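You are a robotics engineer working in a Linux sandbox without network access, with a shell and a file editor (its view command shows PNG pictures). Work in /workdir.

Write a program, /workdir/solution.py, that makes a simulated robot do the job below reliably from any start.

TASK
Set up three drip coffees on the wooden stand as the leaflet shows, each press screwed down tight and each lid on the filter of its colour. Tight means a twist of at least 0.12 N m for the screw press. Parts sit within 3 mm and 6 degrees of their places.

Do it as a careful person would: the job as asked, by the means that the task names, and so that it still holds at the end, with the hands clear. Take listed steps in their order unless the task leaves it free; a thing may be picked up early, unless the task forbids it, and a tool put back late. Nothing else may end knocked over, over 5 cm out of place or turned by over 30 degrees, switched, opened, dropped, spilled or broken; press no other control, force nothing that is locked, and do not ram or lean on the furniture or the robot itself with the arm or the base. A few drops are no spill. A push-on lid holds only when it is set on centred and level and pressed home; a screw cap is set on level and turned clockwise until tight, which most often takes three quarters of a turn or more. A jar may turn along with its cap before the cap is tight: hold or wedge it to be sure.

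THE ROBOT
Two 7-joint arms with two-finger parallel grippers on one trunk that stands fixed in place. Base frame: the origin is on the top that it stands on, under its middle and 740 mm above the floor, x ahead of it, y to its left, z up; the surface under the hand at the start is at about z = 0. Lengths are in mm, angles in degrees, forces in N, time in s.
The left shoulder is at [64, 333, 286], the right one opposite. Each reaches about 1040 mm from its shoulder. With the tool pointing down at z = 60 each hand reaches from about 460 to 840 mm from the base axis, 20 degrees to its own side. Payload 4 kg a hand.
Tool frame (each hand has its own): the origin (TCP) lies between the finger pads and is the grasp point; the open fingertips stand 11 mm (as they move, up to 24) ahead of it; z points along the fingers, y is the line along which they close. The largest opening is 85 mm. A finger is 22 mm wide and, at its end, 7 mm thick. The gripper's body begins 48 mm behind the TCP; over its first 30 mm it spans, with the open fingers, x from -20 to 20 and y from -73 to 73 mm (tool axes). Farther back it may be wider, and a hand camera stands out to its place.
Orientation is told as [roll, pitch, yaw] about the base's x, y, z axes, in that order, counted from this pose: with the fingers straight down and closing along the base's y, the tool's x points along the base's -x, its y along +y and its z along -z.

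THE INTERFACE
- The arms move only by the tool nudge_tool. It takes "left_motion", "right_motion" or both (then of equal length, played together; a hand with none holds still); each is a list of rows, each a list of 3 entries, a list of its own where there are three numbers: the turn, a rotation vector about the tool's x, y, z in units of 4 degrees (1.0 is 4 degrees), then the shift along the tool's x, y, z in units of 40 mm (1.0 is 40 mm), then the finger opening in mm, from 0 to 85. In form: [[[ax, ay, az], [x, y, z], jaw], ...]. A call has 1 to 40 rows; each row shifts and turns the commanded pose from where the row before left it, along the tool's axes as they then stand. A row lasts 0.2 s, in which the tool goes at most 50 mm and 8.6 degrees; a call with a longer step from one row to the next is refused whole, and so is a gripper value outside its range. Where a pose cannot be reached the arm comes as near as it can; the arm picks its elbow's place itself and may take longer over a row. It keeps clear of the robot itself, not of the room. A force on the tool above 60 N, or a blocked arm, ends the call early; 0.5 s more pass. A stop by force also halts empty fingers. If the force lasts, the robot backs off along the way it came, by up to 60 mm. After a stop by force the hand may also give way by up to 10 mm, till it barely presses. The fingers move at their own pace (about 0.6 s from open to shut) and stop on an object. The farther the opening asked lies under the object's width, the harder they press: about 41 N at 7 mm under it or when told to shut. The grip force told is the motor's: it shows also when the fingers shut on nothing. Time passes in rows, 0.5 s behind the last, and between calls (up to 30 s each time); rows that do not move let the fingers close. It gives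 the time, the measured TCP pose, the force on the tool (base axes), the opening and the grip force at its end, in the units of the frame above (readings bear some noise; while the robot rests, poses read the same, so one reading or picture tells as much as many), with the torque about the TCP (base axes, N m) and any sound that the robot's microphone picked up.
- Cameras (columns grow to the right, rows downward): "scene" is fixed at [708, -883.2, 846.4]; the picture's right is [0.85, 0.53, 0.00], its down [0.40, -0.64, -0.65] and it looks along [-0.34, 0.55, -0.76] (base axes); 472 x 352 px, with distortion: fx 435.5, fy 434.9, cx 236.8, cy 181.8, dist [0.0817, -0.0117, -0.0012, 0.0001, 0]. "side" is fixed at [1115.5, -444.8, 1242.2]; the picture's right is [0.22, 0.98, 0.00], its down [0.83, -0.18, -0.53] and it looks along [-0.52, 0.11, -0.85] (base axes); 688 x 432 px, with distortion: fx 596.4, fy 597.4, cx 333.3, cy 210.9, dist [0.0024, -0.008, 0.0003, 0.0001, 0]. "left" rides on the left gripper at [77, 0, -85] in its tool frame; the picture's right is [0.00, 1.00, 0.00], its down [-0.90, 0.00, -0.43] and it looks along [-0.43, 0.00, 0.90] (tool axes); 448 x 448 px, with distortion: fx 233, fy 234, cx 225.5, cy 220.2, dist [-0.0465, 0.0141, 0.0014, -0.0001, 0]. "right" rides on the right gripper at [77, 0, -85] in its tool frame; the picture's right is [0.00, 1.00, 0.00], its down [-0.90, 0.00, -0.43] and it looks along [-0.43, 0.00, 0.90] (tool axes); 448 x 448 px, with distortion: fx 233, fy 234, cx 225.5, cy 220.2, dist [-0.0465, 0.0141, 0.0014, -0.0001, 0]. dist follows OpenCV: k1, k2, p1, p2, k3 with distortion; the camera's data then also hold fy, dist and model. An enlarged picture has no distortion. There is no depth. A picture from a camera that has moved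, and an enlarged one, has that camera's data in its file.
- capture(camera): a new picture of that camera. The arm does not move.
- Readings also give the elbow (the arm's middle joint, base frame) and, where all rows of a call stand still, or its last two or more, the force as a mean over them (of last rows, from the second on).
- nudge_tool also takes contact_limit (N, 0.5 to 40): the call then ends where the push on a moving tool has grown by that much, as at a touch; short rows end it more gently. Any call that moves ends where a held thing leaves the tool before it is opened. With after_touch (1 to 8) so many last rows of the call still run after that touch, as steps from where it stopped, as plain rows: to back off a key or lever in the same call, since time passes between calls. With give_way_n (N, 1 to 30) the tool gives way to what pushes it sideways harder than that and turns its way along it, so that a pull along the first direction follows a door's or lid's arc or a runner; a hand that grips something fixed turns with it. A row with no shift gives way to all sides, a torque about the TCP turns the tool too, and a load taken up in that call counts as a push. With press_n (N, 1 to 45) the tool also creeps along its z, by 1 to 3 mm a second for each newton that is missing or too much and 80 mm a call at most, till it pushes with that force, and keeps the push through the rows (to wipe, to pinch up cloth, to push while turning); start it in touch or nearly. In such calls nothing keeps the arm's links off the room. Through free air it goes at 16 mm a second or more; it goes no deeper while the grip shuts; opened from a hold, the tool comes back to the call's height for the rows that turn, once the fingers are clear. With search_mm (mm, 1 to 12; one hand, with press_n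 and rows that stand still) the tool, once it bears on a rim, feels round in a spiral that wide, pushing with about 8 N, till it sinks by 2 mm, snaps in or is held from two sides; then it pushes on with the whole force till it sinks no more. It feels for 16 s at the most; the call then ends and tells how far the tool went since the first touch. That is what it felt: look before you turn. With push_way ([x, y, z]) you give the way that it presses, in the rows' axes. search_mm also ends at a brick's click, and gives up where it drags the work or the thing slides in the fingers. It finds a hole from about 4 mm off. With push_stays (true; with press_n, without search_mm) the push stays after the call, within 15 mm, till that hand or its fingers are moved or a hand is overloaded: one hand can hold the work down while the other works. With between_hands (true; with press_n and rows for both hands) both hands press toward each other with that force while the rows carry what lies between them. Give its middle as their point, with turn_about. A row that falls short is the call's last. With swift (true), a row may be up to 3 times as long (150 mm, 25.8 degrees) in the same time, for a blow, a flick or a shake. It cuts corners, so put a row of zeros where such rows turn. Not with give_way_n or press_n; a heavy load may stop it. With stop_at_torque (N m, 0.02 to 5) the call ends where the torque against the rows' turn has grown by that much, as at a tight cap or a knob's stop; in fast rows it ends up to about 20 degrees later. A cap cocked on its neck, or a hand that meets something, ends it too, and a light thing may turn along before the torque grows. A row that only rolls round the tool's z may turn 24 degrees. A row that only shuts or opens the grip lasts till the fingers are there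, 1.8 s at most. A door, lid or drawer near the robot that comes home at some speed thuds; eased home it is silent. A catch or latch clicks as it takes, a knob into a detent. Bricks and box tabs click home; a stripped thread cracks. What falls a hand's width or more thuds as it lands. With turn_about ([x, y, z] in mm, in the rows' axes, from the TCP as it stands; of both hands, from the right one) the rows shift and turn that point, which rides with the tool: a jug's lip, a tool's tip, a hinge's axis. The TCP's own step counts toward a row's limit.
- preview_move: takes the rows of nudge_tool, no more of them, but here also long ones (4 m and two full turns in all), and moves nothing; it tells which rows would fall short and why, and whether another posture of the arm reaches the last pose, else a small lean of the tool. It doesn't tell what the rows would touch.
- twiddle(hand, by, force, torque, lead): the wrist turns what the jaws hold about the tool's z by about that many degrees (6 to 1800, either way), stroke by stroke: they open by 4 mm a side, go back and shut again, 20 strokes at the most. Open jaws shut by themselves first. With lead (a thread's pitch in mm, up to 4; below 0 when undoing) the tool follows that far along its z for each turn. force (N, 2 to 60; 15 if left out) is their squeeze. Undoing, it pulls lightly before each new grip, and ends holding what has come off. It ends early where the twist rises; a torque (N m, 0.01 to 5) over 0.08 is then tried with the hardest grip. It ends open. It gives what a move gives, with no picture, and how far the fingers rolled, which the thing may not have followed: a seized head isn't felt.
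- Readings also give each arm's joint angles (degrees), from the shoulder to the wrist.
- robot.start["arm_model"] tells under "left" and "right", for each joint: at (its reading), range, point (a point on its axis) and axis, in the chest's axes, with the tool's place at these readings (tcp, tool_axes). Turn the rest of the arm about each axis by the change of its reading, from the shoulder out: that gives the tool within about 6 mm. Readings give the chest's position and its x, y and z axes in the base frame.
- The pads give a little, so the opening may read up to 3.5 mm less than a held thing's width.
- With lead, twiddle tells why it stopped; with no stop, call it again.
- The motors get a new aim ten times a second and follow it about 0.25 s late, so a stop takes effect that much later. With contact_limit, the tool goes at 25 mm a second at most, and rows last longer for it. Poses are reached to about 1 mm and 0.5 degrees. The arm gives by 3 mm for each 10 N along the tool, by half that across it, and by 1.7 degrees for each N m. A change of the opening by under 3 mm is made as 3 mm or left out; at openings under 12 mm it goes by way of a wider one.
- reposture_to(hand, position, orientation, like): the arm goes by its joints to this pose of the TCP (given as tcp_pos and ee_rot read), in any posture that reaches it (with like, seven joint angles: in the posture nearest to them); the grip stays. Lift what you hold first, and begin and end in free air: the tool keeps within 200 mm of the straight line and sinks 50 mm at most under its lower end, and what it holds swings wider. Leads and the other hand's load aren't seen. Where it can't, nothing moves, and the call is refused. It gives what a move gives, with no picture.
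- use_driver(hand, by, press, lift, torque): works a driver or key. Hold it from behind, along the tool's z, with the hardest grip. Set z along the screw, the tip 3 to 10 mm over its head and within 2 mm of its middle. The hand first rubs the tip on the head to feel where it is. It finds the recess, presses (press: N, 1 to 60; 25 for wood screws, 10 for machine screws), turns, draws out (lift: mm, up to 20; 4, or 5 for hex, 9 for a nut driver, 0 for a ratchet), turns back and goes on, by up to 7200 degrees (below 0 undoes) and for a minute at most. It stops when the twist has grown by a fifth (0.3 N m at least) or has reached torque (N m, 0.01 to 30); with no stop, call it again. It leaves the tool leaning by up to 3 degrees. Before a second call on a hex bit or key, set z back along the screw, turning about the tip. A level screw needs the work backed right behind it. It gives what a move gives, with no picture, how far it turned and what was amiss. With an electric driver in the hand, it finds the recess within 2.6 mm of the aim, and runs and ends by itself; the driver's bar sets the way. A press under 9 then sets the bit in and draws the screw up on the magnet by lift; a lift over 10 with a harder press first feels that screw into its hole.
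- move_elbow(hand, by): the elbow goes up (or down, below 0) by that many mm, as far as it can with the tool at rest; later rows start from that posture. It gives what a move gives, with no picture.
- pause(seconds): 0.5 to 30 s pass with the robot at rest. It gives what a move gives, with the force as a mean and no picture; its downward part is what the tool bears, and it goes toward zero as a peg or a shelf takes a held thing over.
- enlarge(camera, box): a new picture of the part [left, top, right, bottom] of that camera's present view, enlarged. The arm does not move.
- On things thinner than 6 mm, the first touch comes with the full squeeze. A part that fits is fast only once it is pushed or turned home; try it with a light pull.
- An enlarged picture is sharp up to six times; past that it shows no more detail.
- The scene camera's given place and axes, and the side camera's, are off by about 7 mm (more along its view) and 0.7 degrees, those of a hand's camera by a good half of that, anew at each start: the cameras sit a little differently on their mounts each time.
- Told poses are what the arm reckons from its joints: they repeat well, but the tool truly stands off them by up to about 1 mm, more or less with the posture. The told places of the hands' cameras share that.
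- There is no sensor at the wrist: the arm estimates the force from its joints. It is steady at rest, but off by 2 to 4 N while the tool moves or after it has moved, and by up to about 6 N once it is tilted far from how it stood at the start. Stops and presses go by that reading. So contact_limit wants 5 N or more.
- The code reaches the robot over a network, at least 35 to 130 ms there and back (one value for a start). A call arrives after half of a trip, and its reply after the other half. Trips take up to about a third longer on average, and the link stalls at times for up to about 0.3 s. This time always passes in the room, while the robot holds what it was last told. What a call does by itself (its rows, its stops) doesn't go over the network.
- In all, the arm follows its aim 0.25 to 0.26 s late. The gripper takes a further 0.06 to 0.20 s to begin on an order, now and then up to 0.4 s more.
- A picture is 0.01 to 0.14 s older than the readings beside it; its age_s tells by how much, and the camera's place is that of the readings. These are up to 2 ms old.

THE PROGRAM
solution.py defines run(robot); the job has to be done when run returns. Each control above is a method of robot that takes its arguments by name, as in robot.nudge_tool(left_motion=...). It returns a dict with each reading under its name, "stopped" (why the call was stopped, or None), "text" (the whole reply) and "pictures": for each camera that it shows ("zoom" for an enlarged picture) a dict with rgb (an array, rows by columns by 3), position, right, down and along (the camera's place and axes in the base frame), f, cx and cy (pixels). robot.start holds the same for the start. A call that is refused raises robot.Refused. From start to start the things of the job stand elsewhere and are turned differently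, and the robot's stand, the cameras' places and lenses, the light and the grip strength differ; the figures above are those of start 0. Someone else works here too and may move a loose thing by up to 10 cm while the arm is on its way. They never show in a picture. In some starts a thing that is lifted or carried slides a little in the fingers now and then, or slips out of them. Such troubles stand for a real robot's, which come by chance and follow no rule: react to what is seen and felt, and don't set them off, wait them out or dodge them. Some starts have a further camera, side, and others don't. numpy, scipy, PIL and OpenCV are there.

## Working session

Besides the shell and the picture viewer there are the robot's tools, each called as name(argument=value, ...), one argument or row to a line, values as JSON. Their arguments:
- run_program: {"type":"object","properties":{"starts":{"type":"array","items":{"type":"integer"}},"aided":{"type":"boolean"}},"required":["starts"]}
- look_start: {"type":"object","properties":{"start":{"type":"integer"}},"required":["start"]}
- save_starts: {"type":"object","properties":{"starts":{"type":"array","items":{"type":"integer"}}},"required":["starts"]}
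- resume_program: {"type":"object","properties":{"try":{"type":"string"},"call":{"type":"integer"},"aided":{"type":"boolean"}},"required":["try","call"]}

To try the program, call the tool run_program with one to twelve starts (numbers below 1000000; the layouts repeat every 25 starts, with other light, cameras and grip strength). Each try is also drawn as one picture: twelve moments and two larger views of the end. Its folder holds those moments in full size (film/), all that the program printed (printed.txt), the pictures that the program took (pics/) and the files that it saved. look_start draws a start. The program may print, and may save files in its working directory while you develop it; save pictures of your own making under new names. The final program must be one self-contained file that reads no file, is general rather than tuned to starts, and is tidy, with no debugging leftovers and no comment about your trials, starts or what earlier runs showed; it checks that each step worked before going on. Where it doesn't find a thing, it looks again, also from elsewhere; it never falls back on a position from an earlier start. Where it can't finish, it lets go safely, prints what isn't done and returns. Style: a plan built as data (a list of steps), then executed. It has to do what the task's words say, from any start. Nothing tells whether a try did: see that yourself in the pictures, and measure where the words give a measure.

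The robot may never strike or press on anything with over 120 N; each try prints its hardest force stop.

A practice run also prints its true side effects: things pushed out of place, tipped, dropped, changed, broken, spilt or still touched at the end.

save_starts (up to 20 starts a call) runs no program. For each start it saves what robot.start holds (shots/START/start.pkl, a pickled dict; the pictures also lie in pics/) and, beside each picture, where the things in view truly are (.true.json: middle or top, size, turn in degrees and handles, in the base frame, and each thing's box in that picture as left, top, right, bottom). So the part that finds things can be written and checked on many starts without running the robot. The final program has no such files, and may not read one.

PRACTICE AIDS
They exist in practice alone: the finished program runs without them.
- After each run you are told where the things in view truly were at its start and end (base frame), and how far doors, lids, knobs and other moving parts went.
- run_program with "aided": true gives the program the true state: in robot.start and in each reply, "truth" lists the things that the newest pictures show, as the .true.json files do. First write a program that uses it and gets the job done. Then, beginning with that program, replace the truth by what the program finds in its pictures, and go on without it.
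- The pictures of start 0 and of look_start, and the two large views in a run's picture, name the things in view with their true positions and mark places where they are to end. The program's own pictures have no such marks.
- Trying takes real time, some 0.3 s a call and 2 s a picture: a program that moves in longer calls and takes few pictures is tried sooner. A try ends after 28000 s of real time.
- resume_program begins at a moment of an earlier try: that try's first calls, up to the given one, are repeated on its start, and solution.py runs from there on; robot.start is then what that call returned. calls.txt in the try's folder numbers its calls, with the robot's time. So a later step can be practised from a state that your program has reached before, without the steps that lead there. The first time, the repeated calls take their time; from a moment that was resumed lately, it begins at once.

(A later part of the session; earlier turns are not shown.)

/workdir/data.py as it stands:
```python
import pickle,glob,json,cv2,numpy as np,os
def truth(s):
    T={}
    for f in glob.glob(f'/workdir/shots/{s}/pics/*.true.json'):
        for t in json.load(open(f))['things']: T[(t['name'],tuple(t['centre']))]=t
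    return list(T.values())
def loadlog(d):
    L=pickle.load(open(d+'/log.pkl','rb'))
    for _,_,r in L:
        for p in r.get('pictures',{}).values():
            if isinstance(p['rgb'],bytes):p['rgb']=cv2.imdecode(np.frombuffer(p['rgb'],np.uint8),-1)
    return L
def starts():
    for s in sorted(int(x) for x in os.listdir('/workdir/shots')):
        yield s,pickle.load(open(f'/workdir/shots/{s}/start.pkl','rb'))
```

run_program(
  starts=[0,26,2,28,4,5,7,8,9,10,11,12],
  aided=true,
)

```text
start 0: the program ran to its end; ended at 998 s after 659 calls; force stops 0; side effects: none; picture: runs/024_start0/film.png
truly, at the start (base frame, mm): coffee stand middle [367.0, -190.0, 11.0], turned -49.0 degrees; milk glass middle [414.0, 41.0, 43.0], turned -92.0 degrees; red drip filter middle [160.0, 6.0, 30.0], turned -85.0 degrees; red filter lid middle [699.0, -354.0, 17.0], turned 32.0 degrees; milk glass middle [451.0, -110.0, 43.0], turned -48.0 degrees; gold drip filter middle [321.0, 179.0, 30.0], turned 82.0 degrees; gold filter lid middle [515.0, -536.0, 17.0], turned 150.0 degrees; milk glass middle [567.0, -211.0, 43.0], turned 19.0 degrees; teal drip filter middle [105.0, -140.0, 30.0], turned -44.0 degrees; teal filter lid middle [320.0, -446.0, 17.0], turned -150.0 degrees; screw press middle [537.0, -440.0, 23.0], turned 42.0 degrees; screw press middle [669.0, -253.0, 23.0], turned 152.0 degrees; screw press middle [217.0, -393.0, 23.0], turned 49.0 degrees; leaflet middle [661.0, 46.0, 133.0], turned -46.0 degrees
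truly, at the end (base frame, mm): coffee stand middle [367.0, -189.0, 11.0], turned -49.0 degrees; milk glass middle [368.0, -189.0, 53.0], turned -123.0 degrees; red drip filter middle [291.0, -102.0, 119.0], turned 132.0 degrees; red filter lid middle [291.0, -101.0, 160.0], turned 77.0 degrees; milk glass middle [291.0, -102.0, 53.0], turned -82.0 degrees; gold drip filter middle [322.0, 181.0, 30.0], turned 82.0 degrees; gold filter lid middle [515.0, -536.0, 17.0], turned 150.0 degrees; milk glass middle [443.0, -275.0, 53.0], turned 2.0 degrees; teal drip filter middle [443.0, -275.0, 119.0], turned -49.0 degrees; teal filter lid middle [444.0, -275.0, 160.0], turned -105.0 degrees; screw press middle [291.0, -102.0, 133.0], turned -63.0 degrees; screw press middle [443.0, -275.0, 133.0], turned -76.0 degrees; screw press middle [217.0, -393.0, 23.0], turned 49.0 degrees
set glass 2 in place: the glass is not where it was
set filter 2 in place: the right arm finds no clear way
set filter 2 in place: the right arm finds no clear way
set filter 2 in place: the right arm finds no clear way
set filter 2 in place: the right arm finds no clear way
set filter 2 in place: the right arm finds no clear way
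set filter 2 in place: the right arm finds no clear way
set filter 2 in place: the right arm finds no clear way
set filter 2 in place: the right arm finds no clear way
set filter 3 in place: the right arm finds no clear way
set filter 3 in place: the right arm finds no clear way
Not done: set filter 2 in place; set press 2 in place; screw press 2 tight; set lid 2 in place

start 26: the program ran to its end; ended at 1394 s after 845 calls; force stops 0; side effects: none; picture: runs/024_start26/film.png
truly, at the start (base frame, mm): coffee stand middle [339.0, -184.0, 11.0], turned -46.0 degrees; milk glass middle [346.0, -4.0, 43.0], turned 64.0 degrees; red drip filter middle [200.0, 47.0, 30.0], turned 115.0 degrees; red filter lid middle [737.0, -272.0, 17.0], turned 58.0 degrees; milk glass middle [430.0, -109.0, 43.0], turned -96.0 degrees; gold drip filter middle [173.0, 199.0, 30.0], turned -45.0 degrees; gold filter lid middle [704.0, -452.0, 17.0], turned 154.0 degrees; milk glass middle [413.0, 73.0, 43.0], turned 139.0 degrees; teal drip filter middle [130.0, -178.0, 30.0], turned -118.0 degrees; teal filter lid middle [469.0, -472.0, 17.0], turned -106.0 degrees; screw press middle [527.0, -187.0, 23.0], turned -49.0 degrees; screw press middle [393.0, -381.0, 23.0], turned 142.0 degrees; screw press middle [541.0, -77.0, 23.0], turned 62.0 degrees; leaflet middle [589.0, 130.0, 133.0], turned -47.0 degrees
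truly, at the end (base frame, mm): coffee stand middle [339.0, -184.0, 11.0], turned -47.0 degrees; milk glass middle [419.0, -266.0, 53.0], turned 3.0 degrees; red drip filter middle [261.0, -99.0, 119.0], turned 135.0 degrees; red filter lid middle [261.0, -98.0, 160.0], turned 103.0 degrees; milk glass middle [260.0, -98.0, 53.0], turned -131.0 degrees; gold drip filter middle [338.0, -183.0, 119.0], turned -47.0 degrees; gold filter lid middle [338.0, -183.0, 160.0], turned -161.0 degrees; milk glass middle [339.0, -184.0, 53.0], turned 91.0 degrees; teal drip filter middle [420.0, -266.0, 119.0], turned 134.0 degrees; teal filter lid middle [419.0, -266.0, 160.0], turned -76.0 degrees; screw press middle [338.0, -183.0, 133.0], turned 134.0 degrees; screw press middle [420.0, -266.0, 133.0], turned 11.0 degrees; screw press middle [261.0, -99.0, 133.0], turned 109.0 degrees
All three coffees are set up.

start 2: the program ran to its end; ended at 1324 s after 889 calls; force stops 0; side effects: none; picture: runs/024_start2/film.png
truly, at the start (base frame, mm): coffee stand middle [360.0, -206.0, 11.0], turned -45.0 degrees; milk glass middle [439.0, -130.0, 43.0], turned -134.0 degrees; red drip filter middle [150.0, 98.0, 30.0], turned 29.0 degrees; red filter lid middle [800.0, -186.0, 17.0], turned 61.0 degrees; milk glass middle [483.0, -29.0, 43.0], turned 123.0 degrees; gold drip filter middle [359.0, 57.0, 30.0], turned -19.0 degrees; gold filter lid middle [578.0, -478.0, 17.0], turned -93.0 degrees; milk glass middle [300.0, -389.0, 43.0], turned -118.0 degrees; teal drip filter middle [151.0, -203.0, 30.0], turned 128.0 degrees; teal filter lid middle [552.0, -350.0, 17.0], turned 128.0 degrees; screw press middle [409.0, -414.0, 23.0],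 turned 31.0 degrees; screw press middle [647.0, -305.0, 23.0], turned -13.0 degrees; screw press middle [742.0, -426.0, 23.0], turned 116.0 degrees; leaflet middle [615.0, 87.0, 133.0], turned -45.0 degrees
truly, at the end (base frame, mm): coffee stand middle [360.0, -205.0, 11.0], turned -45.0 degrees; milk glass middle [360.0, -205.0, 53.0], turned -175.0 degrees; red drip filter middle [279.0, -124.0, 119.0], turned 134.0 degrees; red filter lid middle [279.0, -124.0, 160.0], turned 151.0 degrees; milk glass middle [279.0, -124.0, 53.0], turned 98.0 degrees; gold drip filter middle [360.0, -205.0, 119.0], turned -45.0 degrees; gold filter lid middle [361.0, -205.0, 160.0], turned -48.0 degrees; milk glass middle [442.0, -287.0, 53.0], turned -137.0 degrees; teal drip filter middle [442.0, -288.0, 119.0], turned -45.0 degrees; teal filter lid middle [442.0, -288.0, 160.0], turned 113.0 degrees; screw press middle [360.0, -205.0, 133.0], turned 0.0 degrees; screw press middle [279.0, -124.0, 133.0], turned 163.0 degrees; screw press middle [442.0, -288.0, 133.0], turned -164.0 degrees
set press 3 in place: the right arm finds no clear way
All three coffees are set up.

start 28: the program ran to its end; ended at 1495 s after 954 calls; force stops 0; side effects: none; picture: runs/024_start28/film.png
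truly, at the start (base frame, mm): coffee stand middle [289.0, -135.0, 11.0], turned -45.0 degrees; milk glass middle [424.0, 83.0, 43.0], turned 44.0 degrees; red drip filter middle [113.0, 47.0, 30.0], turned -34.0 degrees; red filter lid middle [640.0, -192.0, 17.0], turned -139.0 degrees; milk glass middle [330.0, 149.0, 43.0], turned -146.0 degrees; gold drip filter middle [200.0, 239.0, 30.0], turned -64.0 degrees; gold filter lid middle [438.0, -104.0, 17.0], turned -40.0 degrees; milk glass middle [515.0, -12.0, 43.0], turned 59.0 degrees; teal drip filter middle [359.0, -26.0, 30.0], turned -138.0 degrees; teal filter lid middle [220.0, -274.0, 17.0], turned -124.0 degrees; screw press middle [453.0, -466.0, 23.0], turned 81.0 degrees; screw press middle [449.0, -323.0, 23.0], turned 75.0 degrees; screw press middle [558.0, -87.0, 23.0], turned -41.0 degrees; leaflet middle [555.0, 172.0, 133.0], turned -46.0 degrees
truly, at the end (base frame, mm): coffee stand middle [289.0, -134.0, 11.0], turned -45.0 degrees; milk glass middle [290.0, -134.0, 53.0], turned -15.0 degrees; red drip filter middle [209.0, -51.0, 119.0], turned 135.0 degrees; red filter lid middle [209.0, -51.0, 160.0], turned -94.0 degrees; milk glass middle [371.0, -214.0, 53.0], turned 142.0 degrees; gold drip filter middle [290.0, -134.0, 119.0], turned -45.0 degrees; gold filter lid middle [290.0, -134.0, 160.0], turned -40.0 degrees; milk glass middle [209.0, -51.0, 53.0], turned -15.0 degrees; teal drip filter middle [371.0, -215.0, 119.0], turned 134.0 degrees; teal filter lid middle [370.0, -215.0, 160.0], turned -114.0 degrees; screw press middle [290.0, -134.0, 133.0], turned -26.0 degrees; screw press middle [371.0, -215.0, 133.0], turned 29.0 degrees; screw press middle [209.0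, -51.0, 133.0], turned -60.0 degrees
calibrate the right camera: the red filter is not where it was
set press 3 in place: the right arm was stopped: stopped in row 7 (right hand): the held thing left the tool; the commanded pose is now the measured one
All three coffees are set up.

start 4: the program ran to its end; ended at 1711 s after 1080 calls; force stops 0; side effects: none; picture: runs/024_start4/film.png
truly, at the start (base frame, mm): coffee stand middle [289.0, -206.0, 11.0], turned -45.0 degrees; milk glass middle [45.0, -159.0, 43.0], turned 86.0 degrees; red drip filter middle [126.0, -5.0, 30.0], turned 46.0 degrees; red filter lid middle [593.0, -199.0, 17.0], turned -91.0 degrees; milk glass middle [494.0, -342.0, 43.0], turned -12.0 degrees; gold drip filter middle [395.0, -80.0, 30.0], turned -66.0 degrees; gold filter lid middle [491.0, -481.0, 17.0], turned -126.0 degrees; milk glass middle [243.0, -347.0, 43.0], turned 41.0 degrees; teal drip filter middle [300.0, 93.0, 30.0], turned -61.0 degrees; teal filter lid middle [562.0, -406.0, 17.0], turned -45.0 degrees; screw press middle [468.0, -621.0, 23.0], turned -127.0 degrees; screw press middle [290.0, -461.0, 23.0], turned -50.0 degrees; screw press middle [669.0, -421.0, 23.0], turned 171.0 degrees; leaflet middle [636.0, 0.0, 133.0], turned -45.0 degrees
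truly, at the end (base frame, mm): coffee stand middle [289.0, -206.0, 11.0], turned -45.0 degrees; milk glass middle [289.0, -207.0, 53.0], turned 133.0 degrees; red drip filter middle [209.0, -123.0, 119.0], turned 135.0 degrees; red filter lid middle [210.0, -123.0, 160.0], turned -46.0 degrees; milk glass middle [209.0, -123.0, 53.0], turned 28.0 degrees; gold drip filter middle [289.0, -207.0, 119.0], turned -45.0 degrees; gold filter lid middle [290.0, -208.0, 160.0], turned -82.0 degrees; milk glass middle [162.0, -356.0, 30.0], turned 95.0 degrees; teal drip filter middle [300.0, 93.0, 30.0], turned -61.0 degrees; teal filter lid middle [562.0, -406.0, 17.0], turned -45.0 degrees; screw press middle [289.0, -207.0, 133.0], turned -115.0 degrees; screw press middle [290.0, -461.0, 23.0], turned -50.0 degrees; screw press middle [209.0, -123.0, 133.0], turned -59.0 degrees
set glass 1 in place: the left arm was stopped: stopped in row 3 (left hand): the held thing left the tool; the commanded pose is now the measured one
set glass 3 in place: the left arm was stopped: stopped in row 3 (left hand): the held thing left the tool; the commanded pose is now the measured one
set glass 3 in place: no loose glass is to be seen
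set glass 3 in place: no loose glass is to be seen
set glass 3 in place: no loose glass is to be seen
set glass 3 in place: no loose glass is to be seen
set glass 3 in place: no loose glass is to be seen
set glass 3 in place: no loose glass is to be seen
set glass 3 in place: no loose glass is to be seen
Not done: set glass 3 in place; set filter 3 in place; set press 3 in place; screw press 3 tight; set lid 3 in place

start 5: the program ran to its end; ended at 1056 s after 674 calls; force stops 0; side effects: none; picture: runs/024_start5/film.png
truly, at the start (base frame, mm): coffee stand middle [428.0, -214.0, 11.0], turned 53.0 degrees; milk glass middle [262.0, 21.0, 43.0], turned 165.0 degrees; red drip filter middle [125.0, -7.0, 30.0], turned -79.0 degrees; red filter lid middle [639.0, -222.0, 17.0], turned 111.0 degrees; milk glass middle [376.0, 16.0, 43.0], turned 27.0 degrees; gold drip filter middle [80.0, 181.0, 30.0], turned -125.0 degrees; gold filter lid middle [722.0, -92.0, 17.0], turned 48.0 degrees; milk glass middle [627.0, 145.0, 43.0], turned 87.0 degrees; teal drip filter middle [169.0, -181.0, 30.0], turned 25.0 degrees; teal filter lid middle [621.0, 20.0, 17.0], turned -63.0 degrees; screw press middle [781.0, 21.0, 23.0], turned -12.0 degrees; screw press middle [487.0, 82.0, 23.0], turned 135.0 degrees; screw press middle [749.0, 197.0, 23.0], turned 22.0 degrees; leaflet middle [395.0, 311.0, 133.0], turned 0.0 degrees
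truly, at the end (base frame, mm): coffee stand middle [429.0, -213.0, 11.0], turned 53.0 degrees; milk glass middle [429.0, -212.0, 53.0], turned 119.0 degrees; red drip filter middle [360.0, -303.0, 119.0], turned 52.0 degrees; red filter lid middle [360.0, -303.0, 160.0], turned 96.0 degrees; milk glass middle [359.0, -303.0, 53.0], turned -52.0 degrees; gold drip filter middle [50.0, 228.0, 30.0], turned -142.0 degrees; gold filter lid middle [722.0, -92.0, 17.0], turned 48.0 degrees; milk glass middle [497.0, -119.0, 53.0], turned 21.0 degrees; teal drip filter middle [497.0, -119.0, 119.0], turned 53.0 degrees; teal filter lid middle [498.0, -119.0, 160.0], turned -67.0 degrees; screw press middle [781.0, 21.0, 23.0], turned -12.0 degrees; screw press middle [360.0, -303.0, 133.0], turned 68.0 degrees; screw press middle [497.0, -119.0, 133.0], turned -112.0 degrees; leaflet middle [395.0, 311.0, 133.0], turned 0.0 degrees
set filter 1 in place: the right arm was stopped: stopped in row 3 (right hand): the held thing left the tool; the commanded pose is now the measured one
set filter 2 in place: the right arm was stopped: stopped in row 4 (right hand): the held thing left the tool; the commanded pose is now the measured one
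set filter 2 in place: the right arm has no room to look from
set filter 2 in place: the right arm has no room to look from
set filter 2 in place: the right arm has no room to look from
set filter 2 in place: the right arm has no room to look from
set filter 2 in place: the right arm has no room to look from
set filter 2 in place: the right arm has no room to look from
set filter 2 in place: the right arm has no room to look from
Not done: set filter 2 in place; set press 2 in place; screw press 2 tight; set lid 2 in place

start 7: the program ran to its end; ended at 1330 s after 834 calls; force stops 0; side effects: none; picture: runs/024_start7/film.png
truly, at the start (base frame, mm): coffee stand middle [358.0, -192.0, 11.0], turned -48.0 degrees; milk glass middle [328.0, 28.0, 43.0], turned 6.0 degrees; red drip filter middle [110.0, 119.0, 30.0], turned 119.0 degrees; red filter lid middle [587.0, -246.0, 17.0], turned -148.0 degrees; milk glass middle [398.0, -57.0, 43.0], turned 165.0 degrees; gold drip filter middle [275.0, 217.0, 30.0], turned 47.0 degrees; gold filter lid middle [212.0, -407.0, 17.0], turned 180.0 degrees; milk glass middle [499.0, -160.0, 43.0], turned -23.0 degrees; teal drip filter middle [142.0, -180.0, 30.0], turned 27.0 degrees; teal filter lid middle [746.0, -285.0, 17.0], turned 50.0 degrees; screw press middle [651.0, -470.0, 23.0], turned -3.0 degrees; screw press middle [553.0, -437.0, 23.0], turned 112.0 degrees; screw press middle [680.0, -345.0, 23.0], turned 121.0 degrees; leaflet middle [621.0, 85.0, 133.0], turned -42.0 degrees
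truly, at the end (base frame, mm): coffee stand middle [358.0, -192.0, 11.0], turned -48.0 degrees; milk glass middle [359.0, -190.0, 53.0], turned -57.0 degrees; red drip filter middle [280.0, -107.0, 119.0], turned 133.0 degrees; red filter lid middle [280.0, -107.0, 160.0], turned -123.0 degrees; milk glass middle [281.0, -107.0, 53.0], turned 135.0 degrees; gold drip filter middle [359.0, -191.0, 119.0], turned 132.0 degrees; gold filter lid middle [359.0, -191.0, 160.0], turned -105.0 degrees; milk glass middle [437.0, -275.0, 53.0], turned -50.0 degrees; teal drip filter middle [437.0, -275.0, 119.0], turned 130.0 degrees; teal filter lid middle [437.0, -275.0, 160.0], turned 69.0 degrees; screw press middle [359.0, -191.0, 133.0], turned 26.0 degrees; screw press middle [280.0, -107.0, 133.0], turned -76.0 degrees; screw press middle [437.0, -275.0, 133.0], turned -139.0 degrees
set glass 2 in place: the right arm was stopped: stopped in row 3 (right hand): the held thing left the tool; the commanded pose is now the measured one
set filter 2 in place: the right arm finds no clear way
set filter 2 in place: the right arm finds no clear way
set filter 2 in place: the right arm finds no clear way
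set filter 2 in place: the right arm finds no clear way
set lid 2 in place: the left arm finds no clear way
All three coffees are set up.

start 8: the program ran to its end; ended at 1277 s after 802 calls; force stops 0; side effects: none; picture: runs/024_start8/film.png
truly, at the start (base frame, mm): coffee stand middle [302.0, -123.0, 11.0], turned -45.0 degrees; milk glass middle [285.0, 71.0, 43.0], turned -42.0 degrees; red drip filter middle [161.0, 196.0, 30.0], turned 33.0 degrees; red filter lid middle [485.0, -486.0, 17.0], turned -130.0 degrees; milk glass middle [130.0, -193.0, 43.0], turned -37.0 degrees; gold drip filter middle [395.0, 19.0, 30.0], turned -108.0 degrees; gold filter lid middle [509.0, -277.0, 17.0], turned -130.0 degrees; milk glass middle [241.0, -433.0, 43.0], turned -126.0 degrees; teal drip filter middle [106.0, 86.0, 30.0], turned -132.0 degrees; teal filter lid middle [613.0, -227.0, 17.0], turned -165.0 degrees; screw press middle [271.0, -340.0, 23.0], turned -49.0 degrees; screw press middle [386.0, -360.0, 23.0], turned -74.0 degrees; screw press middle [765.0, -266.0, 23.0], turned -139.0 degrees; leaflet middle [577.0, 141.0, 133.0], turned -43.0 degrees
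truly, at the end (base frame, mm): coffee stand middle [303.0, -123.0, 11.0], turned -45.0 degrees; milk glass middle [221.0, -40.0, 53.0], turned -44.0 degrees; red drip filter middle [220.0, -41.0, 119.0], turned 135.0 degrees; red filter lid middle [220.0, -40.0, 160.0], turned -55.0 degrees; milk glass middle [303.0, -124.0, 53.0], turned -75.0 degrees; gold drip filter middle [303.0, -123.0, 119.0], turned -45.0 degrees; gold filter lid middle [303.0, -122.0, 160.0], turned -85.0 degrees; milk glass middle [385.0, -204.0, 53.0], turned -95.0 degrees; teal drip filter middle [385.0, -205.0, 119.0], turned -46.0 degrees; teal filter lid middle [385.0, -204.0, 160.0], turned -165.0 degrees; screw press middle [303.0, -123.0, 133.0], turned 45.0 degrees; screw press middle [220.0, -41.0, 133.0], turned 166.0 degrees; screw press middle [385.0, -205.0, 133.0], turned 14.0 degrees; leaflet middle [577.0, 141.0, 133.0], turned -43.0 degrees
All three coffees are set up.

start 9: the program ran to its end; ended at 1908 s after 1234 calls; force stops 0; side effects: none; picture: runs/024_start9/film.png
truly, at the start (base frame, mm): coffee stand middle [297.0, -211.0, 11.0], turned -44.0 degrees; milk glass middle [506.0, -121.0, 43.0], turned -121.0 degrees; red drip filter middle [149.0, 47.0, 30.0], turned -47.0 degrees; red filter lid middle [579.0, -524.0, 17.0], turned 10.0 degrees; milk glass middle [415.0, -46.0, 43.0], turned -47.0 degrees; gold drip filter middle [330.0, 44.0, 30.0], turned 36.0 degrees; gold filter lid middle [319.0, -543.0, 17.0], turned -37.0 degrees; milk glass middle [546.0, -352.0, 43.0], turned 91.0 degrees; teal drip filter middle [19.0, -152.0, 30.0], turned -60.0 degrees; teal filter lid middle [289.0, -414.0, 17.0], turned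 -53.0 degrees; screw press middle [228.0, -328.0, 23.0], turned -24.0 degrees; screw press middle [648.0, -282.0, 23.0], turned 45.0 degrees; screw press middle [461.0, -210.0, 23.0], turned -4.0 degrees; leaflet middle [573.0, 65.0, 133.0], turned -45.0 degrees
truly, at the end (base frame, mm): coffee stand middle [297.0, -211.0, 11.0], turned -44.0 degrees; milk glass middle [543.0, -107.0, 30.0], turned 40.0 degrees; red drip filter middle [215.0, -131.0, 119.0], turned -44.0 degrees; red filter lid middle [215.0, -130.0, 160.0], turned 70.0 degrees; milk glass middle [214.0, -130.0, 53.0], turned -49.0 degrees; gold drip filter middle [296.0, -211.0, 119.0], turned -44.0 degrees; gold filter lid middle [296.0, -211.0, 160.0], turned 38.0 degrees; milk glass middle [297.0, -211.0, 53.0], turned 94.0 degrees; teal drip filter middle [19.0, -152.0, 30.0], turned -60.0 degrees; teal filter lid middle [289.0, -414.0, 17.0], turned -53.0 degrees; screw press middle [296.0, -211.0, 133.0], turned -88.0 degrees; screw press middle [752.0, -151.0, 13.0], turned -36.0 degrees; screw press middle [215.0, -131.0, 133.0], turned 107.0 degrees; leaflet middle [573.0, 65.0, 133.0], turned -45.0 degrees
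set glass 1 in place: the glass does not show in the fingers
set glass 1 in place: the glass does not show in the fingers
set glass 1 in place: the glass does not show in the fingers
set glass 2 in place: the glass is not where it was
set glass 2 in place: the left arm was stopped: stopped in row 4 (left hand): the held thing left the tool; the commanded pose is now the measured one
set glass 3 in place: no loose glass is to be seen
set glass 3 in place: no loose glass is to be seen
set glass 3 in place: no loose glass is to be seen
set glass 3 in place: no loose glass is to be seen
set glass 3 in place: no loose glass is to be seen
set glass 3 in place: no loose glass is to be seen
set glass 3 in place: no loose glass is to be seen
set glass 3 in place: no loose glass is to be seen
set press 1 in place: the right arm was stopped: stopped in row 10 (right hand): the held thing left the tool; the commanded pose is now the measured one
Not done: set glass 3 in place; set filter 3 in place; set press 3 in place; screw press 3 tight; set lid 3 in place

start 10: the program ran to its end; ended at 1498 s after 943 calls; force stops 0; side effects: none; picture: runs/024_start10/film.png
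truly, at the start (base frame, mm): coffee stand middle [362.0, -179.0, 11.0], turned -44.0 degrees; milk glass middle [408.0, -37.0, 43.0], turned -142.0 degrees; red drip filter middle [192.0, 16.0, 30.0], turned 94.0 degrees; red filter lid middle [692.0, -475.0, 17.0], turned -48.0 degrees; milk glass middle [350.0, -368.0, 43.0], turned 44.0 degrees; gold drip filter middle [309.0, 183.0, 30.0], turned -40.0 degrees; gold filter lid middle [489.0, -407.0, 17.0], turned -100.0 degrees; milk glass middle [520.0, -129.0, 43.0], turned -38.0 degrees; teal drip filter middle [90.0, -108.0, 30.0], turned 148.0 degrees; teal filter lid middle [552.0, -538.0, 17.0], turned -22.0 degrees; screw press middle [592.0, -199.0, 23.0], turned -13.0 degrees; screw press middle [751.0, -250.0, 23.0], turned 44.0 degrees; screw press middle [645.0, -301.0, 23.0], turned 49.0 degrees; leaflet middle [661.0, 60.0, 133.0], turned -45.0 degrees
truly, at the end (base frame, mm): coffee stand middle [363.0, -179.0, 11.0], turned -45.0 degrees; milk glass middle [281.0, -98.0, 53.0], turned -173.0 degrees; red drip filter middle [281.0, -99.0, 119.0], turned 136.0 degrees; red filter lid middle [282.0, -98.0, 160.0], turned 12.0 degrees; milk glass middle [445.0, -261.0, 53.0], turned 12.0 degrees; gold drip filter middle [362.0, -179.0, 119.0], turned 136.0 degrees; gold filter lid middle [363.0, -179.0, 160.0], turned -100.0 degrees; milk glass middle [363.0, -179.0, 53.0], turned -82.0 degrees; teal drip filter middle [445.0, -261.0, 119.0], turned 135.0 degrees; teal filter lid middle [445.0, -261.0, 160.0], turned 23.0 degrees; screw press middle [281.0, -99.0, 133.0], turned 106.0 degrees; screw press middle [445.0, -261.0, 133.0], turned 46.0 degrees; screw press middle [362.0, -179.0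, 133.0], turned -165.0 degrees
set glass 2 in place: the glass is not where it was
set filter 2 in place: the right arm finds no clear way
set filter 2 in place: the right arm finds no clear way
set filter 2 in place: the right arm finds no clear way
set lid 2 in place: the gold lid is not where it was
All three coffees are set up.

start 11: the program ran to its end; ended at 1409 s after 914 calls; force stops 0; side effects: none; picture: runs/024_start11/film.png
truly, at the start (base frame, mm): coffee stand middle [360.0, -206.0, 11.0], turned -45.0 degrees; milk glass middle [405.0, 17.0, 43.0], turned -113.0 degrees; red drip filter middle [208.0, 34.0, 30.0], turned 112.0 degrees; red filter lid middle [793.0, -250.0, 17.0], turned -53.0 degrees; milk glass middle [556.0, -403.0, 43.0], turned -124.0 degrees; gold drip filter middle [332.0, 207.0, 30.0], turned -177.0 degrees; gold filter lid middle [448.0, -501.0, 17.0], turned 100.0 degrees; milk glass middle [393.0, -411.0, 43.0], turned 34.0 degrees; teal drip filter middle [101.0, -187.0, 30.0], turned 59.0 degrees; teal filter lid middle [572.0, -603.0, 17.0], turned -104.0 degrees; screw press middle [506.0, -155.0, 23.0], turned -125.0 degrees; screw press middle [680.0, -378.0, 23.0], turned -166.0 degrees; screw press middle [625.0, -204.0, 23.0], turned -156.0 degrees; leaflet middle [636.0, 87.0, 133.0], turned -44.0 degrees
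truly, at the end (base frame, mm): coffee stand middle [360.0, -205.0, 11.0], turned -45.0 degrees; milk glass middle [279.0, -125.0, 53.0], turned -163.0 degrees; red drip filter middle [280.0, -125.0, 119.0], turned 137.0 degrees; red filter lid middle [279.0, -125.0, 160.0], turned -83.0 degrees; milk glass middle [361.0, -206.0, 53.0], turned -116.0 degrees; gold drip filter middle [361.0, -206.0, 119.0], turned -44.0 degrees; gold filter lid middle [361.0, -206.0, 160.0], turned 142.0 degrees; milk glass middle [443.0, -286.0, 53.0], turned 12.0 degrees; teal drip filter middle [442.0, -287.0, 119.0], turned 135.0 degrees; teal filter lid middle [442.0, -287.0, 160.0], turned -74.0 degrees; screw press middle [361.0, -206.0, 133.0], turned 165.0 degrees; screw press middle [280.0, -125.0, 133.0], turned -71.0 degrees
set filter 2 in place: the right arm has no room to look from
set filter 2 in place: the right arm finds no clear way
set filter 2 in place: the right arm finds no clear way
set filter 2 in place: the right arm finds no clear way
set filter 2 in place: the right arm finds no clear way
set filter 2 in place: the right arm has no room to look from
screw press 1 tight: the filter's ears are not in line
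set press 2 in place: the right arm was stopped: stopped in row 10 (right hand): the held thing left the tool; the commanded pose is now the measured one
All three coffees are set up.

start 12: the program ran to its end; ended at 1357 s after 856 calls; force stops 0; side effects: none; picture: runs/024_start12/film.png
truly, at the start (base frame, mm): coffee stand middle [376.0, -210.0, 11.0], turned -49.0 degrees; milk glass middle [393.0, 55.0, 43.0], turned -103.0 degrees; red drip filter middle [218.0, 26.0, 30.0], turned -104.0 degrees; red filter lid middle [649.0, -324.0, 17.0], turned -40.0 degrees; milk glass middle [293.0, -324.0, 43.0], turned 52.0 degrees; gold drip filter middle [288.0, 198.0, 30.0], turned -69.0 degrees; gold filter lid middle [488.0, -491.0, 17.0], turned 162.0 degrees; milk glass middle [539.0, -191.0, 43.0], turned -58.0 degrees; teal drip filter middle [135.0, -176.0, 30.0], turned -111.0 degrees; teal filter lid middle [609.0, -431.0, 17.0], turned -51.0 degrees; screw press middle [371.0, -400.0, 23.0], turned 93.0 degrees; screw press middle [783.0, -360.0, 23.0], turned 172.0 degrees; screw press middle [519.0, -80.0, 23.0], turned -179.0 degrees; leaflet middle [653.0, 53.0, 133.0], turned -40.0 degrees
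truly, at the end (base frame, mm): coffee stand middle [376.0, -210.0, 11.0], turned -49.0 degrees; milk glass middle [299.0, -123.0, 53.0], turned -134.0 degrees; red drip filter middle [300.0, -124.0, 119.0], turned -48.0 degrees; red filter lid middle [300.0, -124.0, 160.0], turned 5.0 degrees; milk glass middle [451.0, -296.0, 53.0], turned 29.0 degrees; gold drip filter middle [378.0, -211.0, 119.0], turned 131.0 degrees; gold filter lid middle [378.0, -211.0, 160.0], turned -132.0 degrees; milk glass middle [377.0, -210.0, 53.0], turned -85.0 degrees; teal drip filter middle [452.0, -296.0, 119.0], turned -48.0 degrees; teal filter lid middle [452.0, -296.0, 160.0], turned -36.0 degrees; screw press middle [452.0, -296.0, 133.0], turned 166.0 degrees; screw press middle [300.0, -124.0, 133.0], turned -63.0 degrees
set filter 1 in place: the right arm was stopped: stopped in row 3 (right hand): the held thing left the tool; the commanded pose is now the measured one
set filter 2 in place: the right arm finds no clear way
set lid 2 in place: the right arm was stopped: stopped in row 6 (right hand): the held thing left the tool; the commanded pose is now the measured one
All three coffees are set up.
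```

```bash
cd /workdir && wc -l src/*.py && cat mk.sh ed.py lg.sh replay.py
```

```text
   63 src/dev_rec.py
   97 src/p1_head.py
  492 src/p2_see.py
  223 src/p3_arm.py
  709 src/p4_job.py
 1584 total
#!/bin/sh
cd /workdir
cat src/p1_head.py src/p2_see.py src/p3_arm.py src/p4_job.py > final.py
if [ "$1" = final ]; then cp final.py solution.py; else cat final.py src/dev_rec.py > solution.py; fi
python3 -c "import ast;ast.parse(open('solution.py').read())"; python3 -m pyflakes final.py 2>/dev/null
def sub(f,a,b,n=1):
    f='/workdir/src/'+{'1':'p1_head','2':'p2_see','3':'p3_arm','4':'p4_job','d':'dev_rec'}[str(f)]+'.py'
    s=open(f).read(); assert s.count(a)>=1,(f,a); assert n==0 or s.count(a)==n,(s.count(a),a); open(f,'w').write(s.replace(a,b))
#!/bin/sh
# lg.sh run from to [width]: log lines between call numbers
awk -v a=$2 -v b=$3 '$1+0>0{n=$1+0} n>=a && n<=b' runs/$1/lines.txt | grep -v "capture\|enlarge" | sed "s/{'stopped.*/STOP/; s/ q \[.*\]//; s/{'contact_limit': 7}/feel/; s/, /,/g" | cut -c1-${4:-140}
"""replays a logged run through final.py; returns the Job as it stands when call `upto` is asked for or the step `until` begins"""
import sys; sys.path.insert(0,'/workdir')
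import final as F, numpy as np
from data import loadlog
class Done(BaseException): pass
class Mock:
    class Refused(Exception): pass
    def __init__(s,L,upto): s.L=L; s.start=L[0][2]; s.n=0; s.upto=upto
    def __getattr__(s,name):
        def f(**kw):
            if s.n>=s.upto: raise Done(name)
            if s.L[s.n+1][0]!=name: print('diverged at',s.n+1,name,s.L[s.n+1][0]); raise Done(name)
            s.n+=1; return s.L[s.n][2]
        return f
def replay(d,upto,stop_at_trouble=None):
    m=Mock(loadlog('/workdir/runs/'+d),upto); box={}
    at=F.attempt
    def attempt(robot,action,*a):
        if a and isinstance(a[0],F.Job): box['job']=a[0]
        r=at(robot,action,*a)
        if r and stop_at_trouble and stop_at_trouble in r.args[0]: box['trouble']=r; raise Done('trouble')
        return r
    F.attempt=attempt
    try: F.run(m)
    except Done as e: print('stopped at',m.n,e)
    finally: F.attempt=at
    return box['job'],box.get('trouble')
def frames(tr):
    tb=tr.__traceback__; out={}
    while tb: out[tb.tb_frame.f_code.co_name]=tb.tb_frame.f_locals; tb=tb.tb_next
    return out
```

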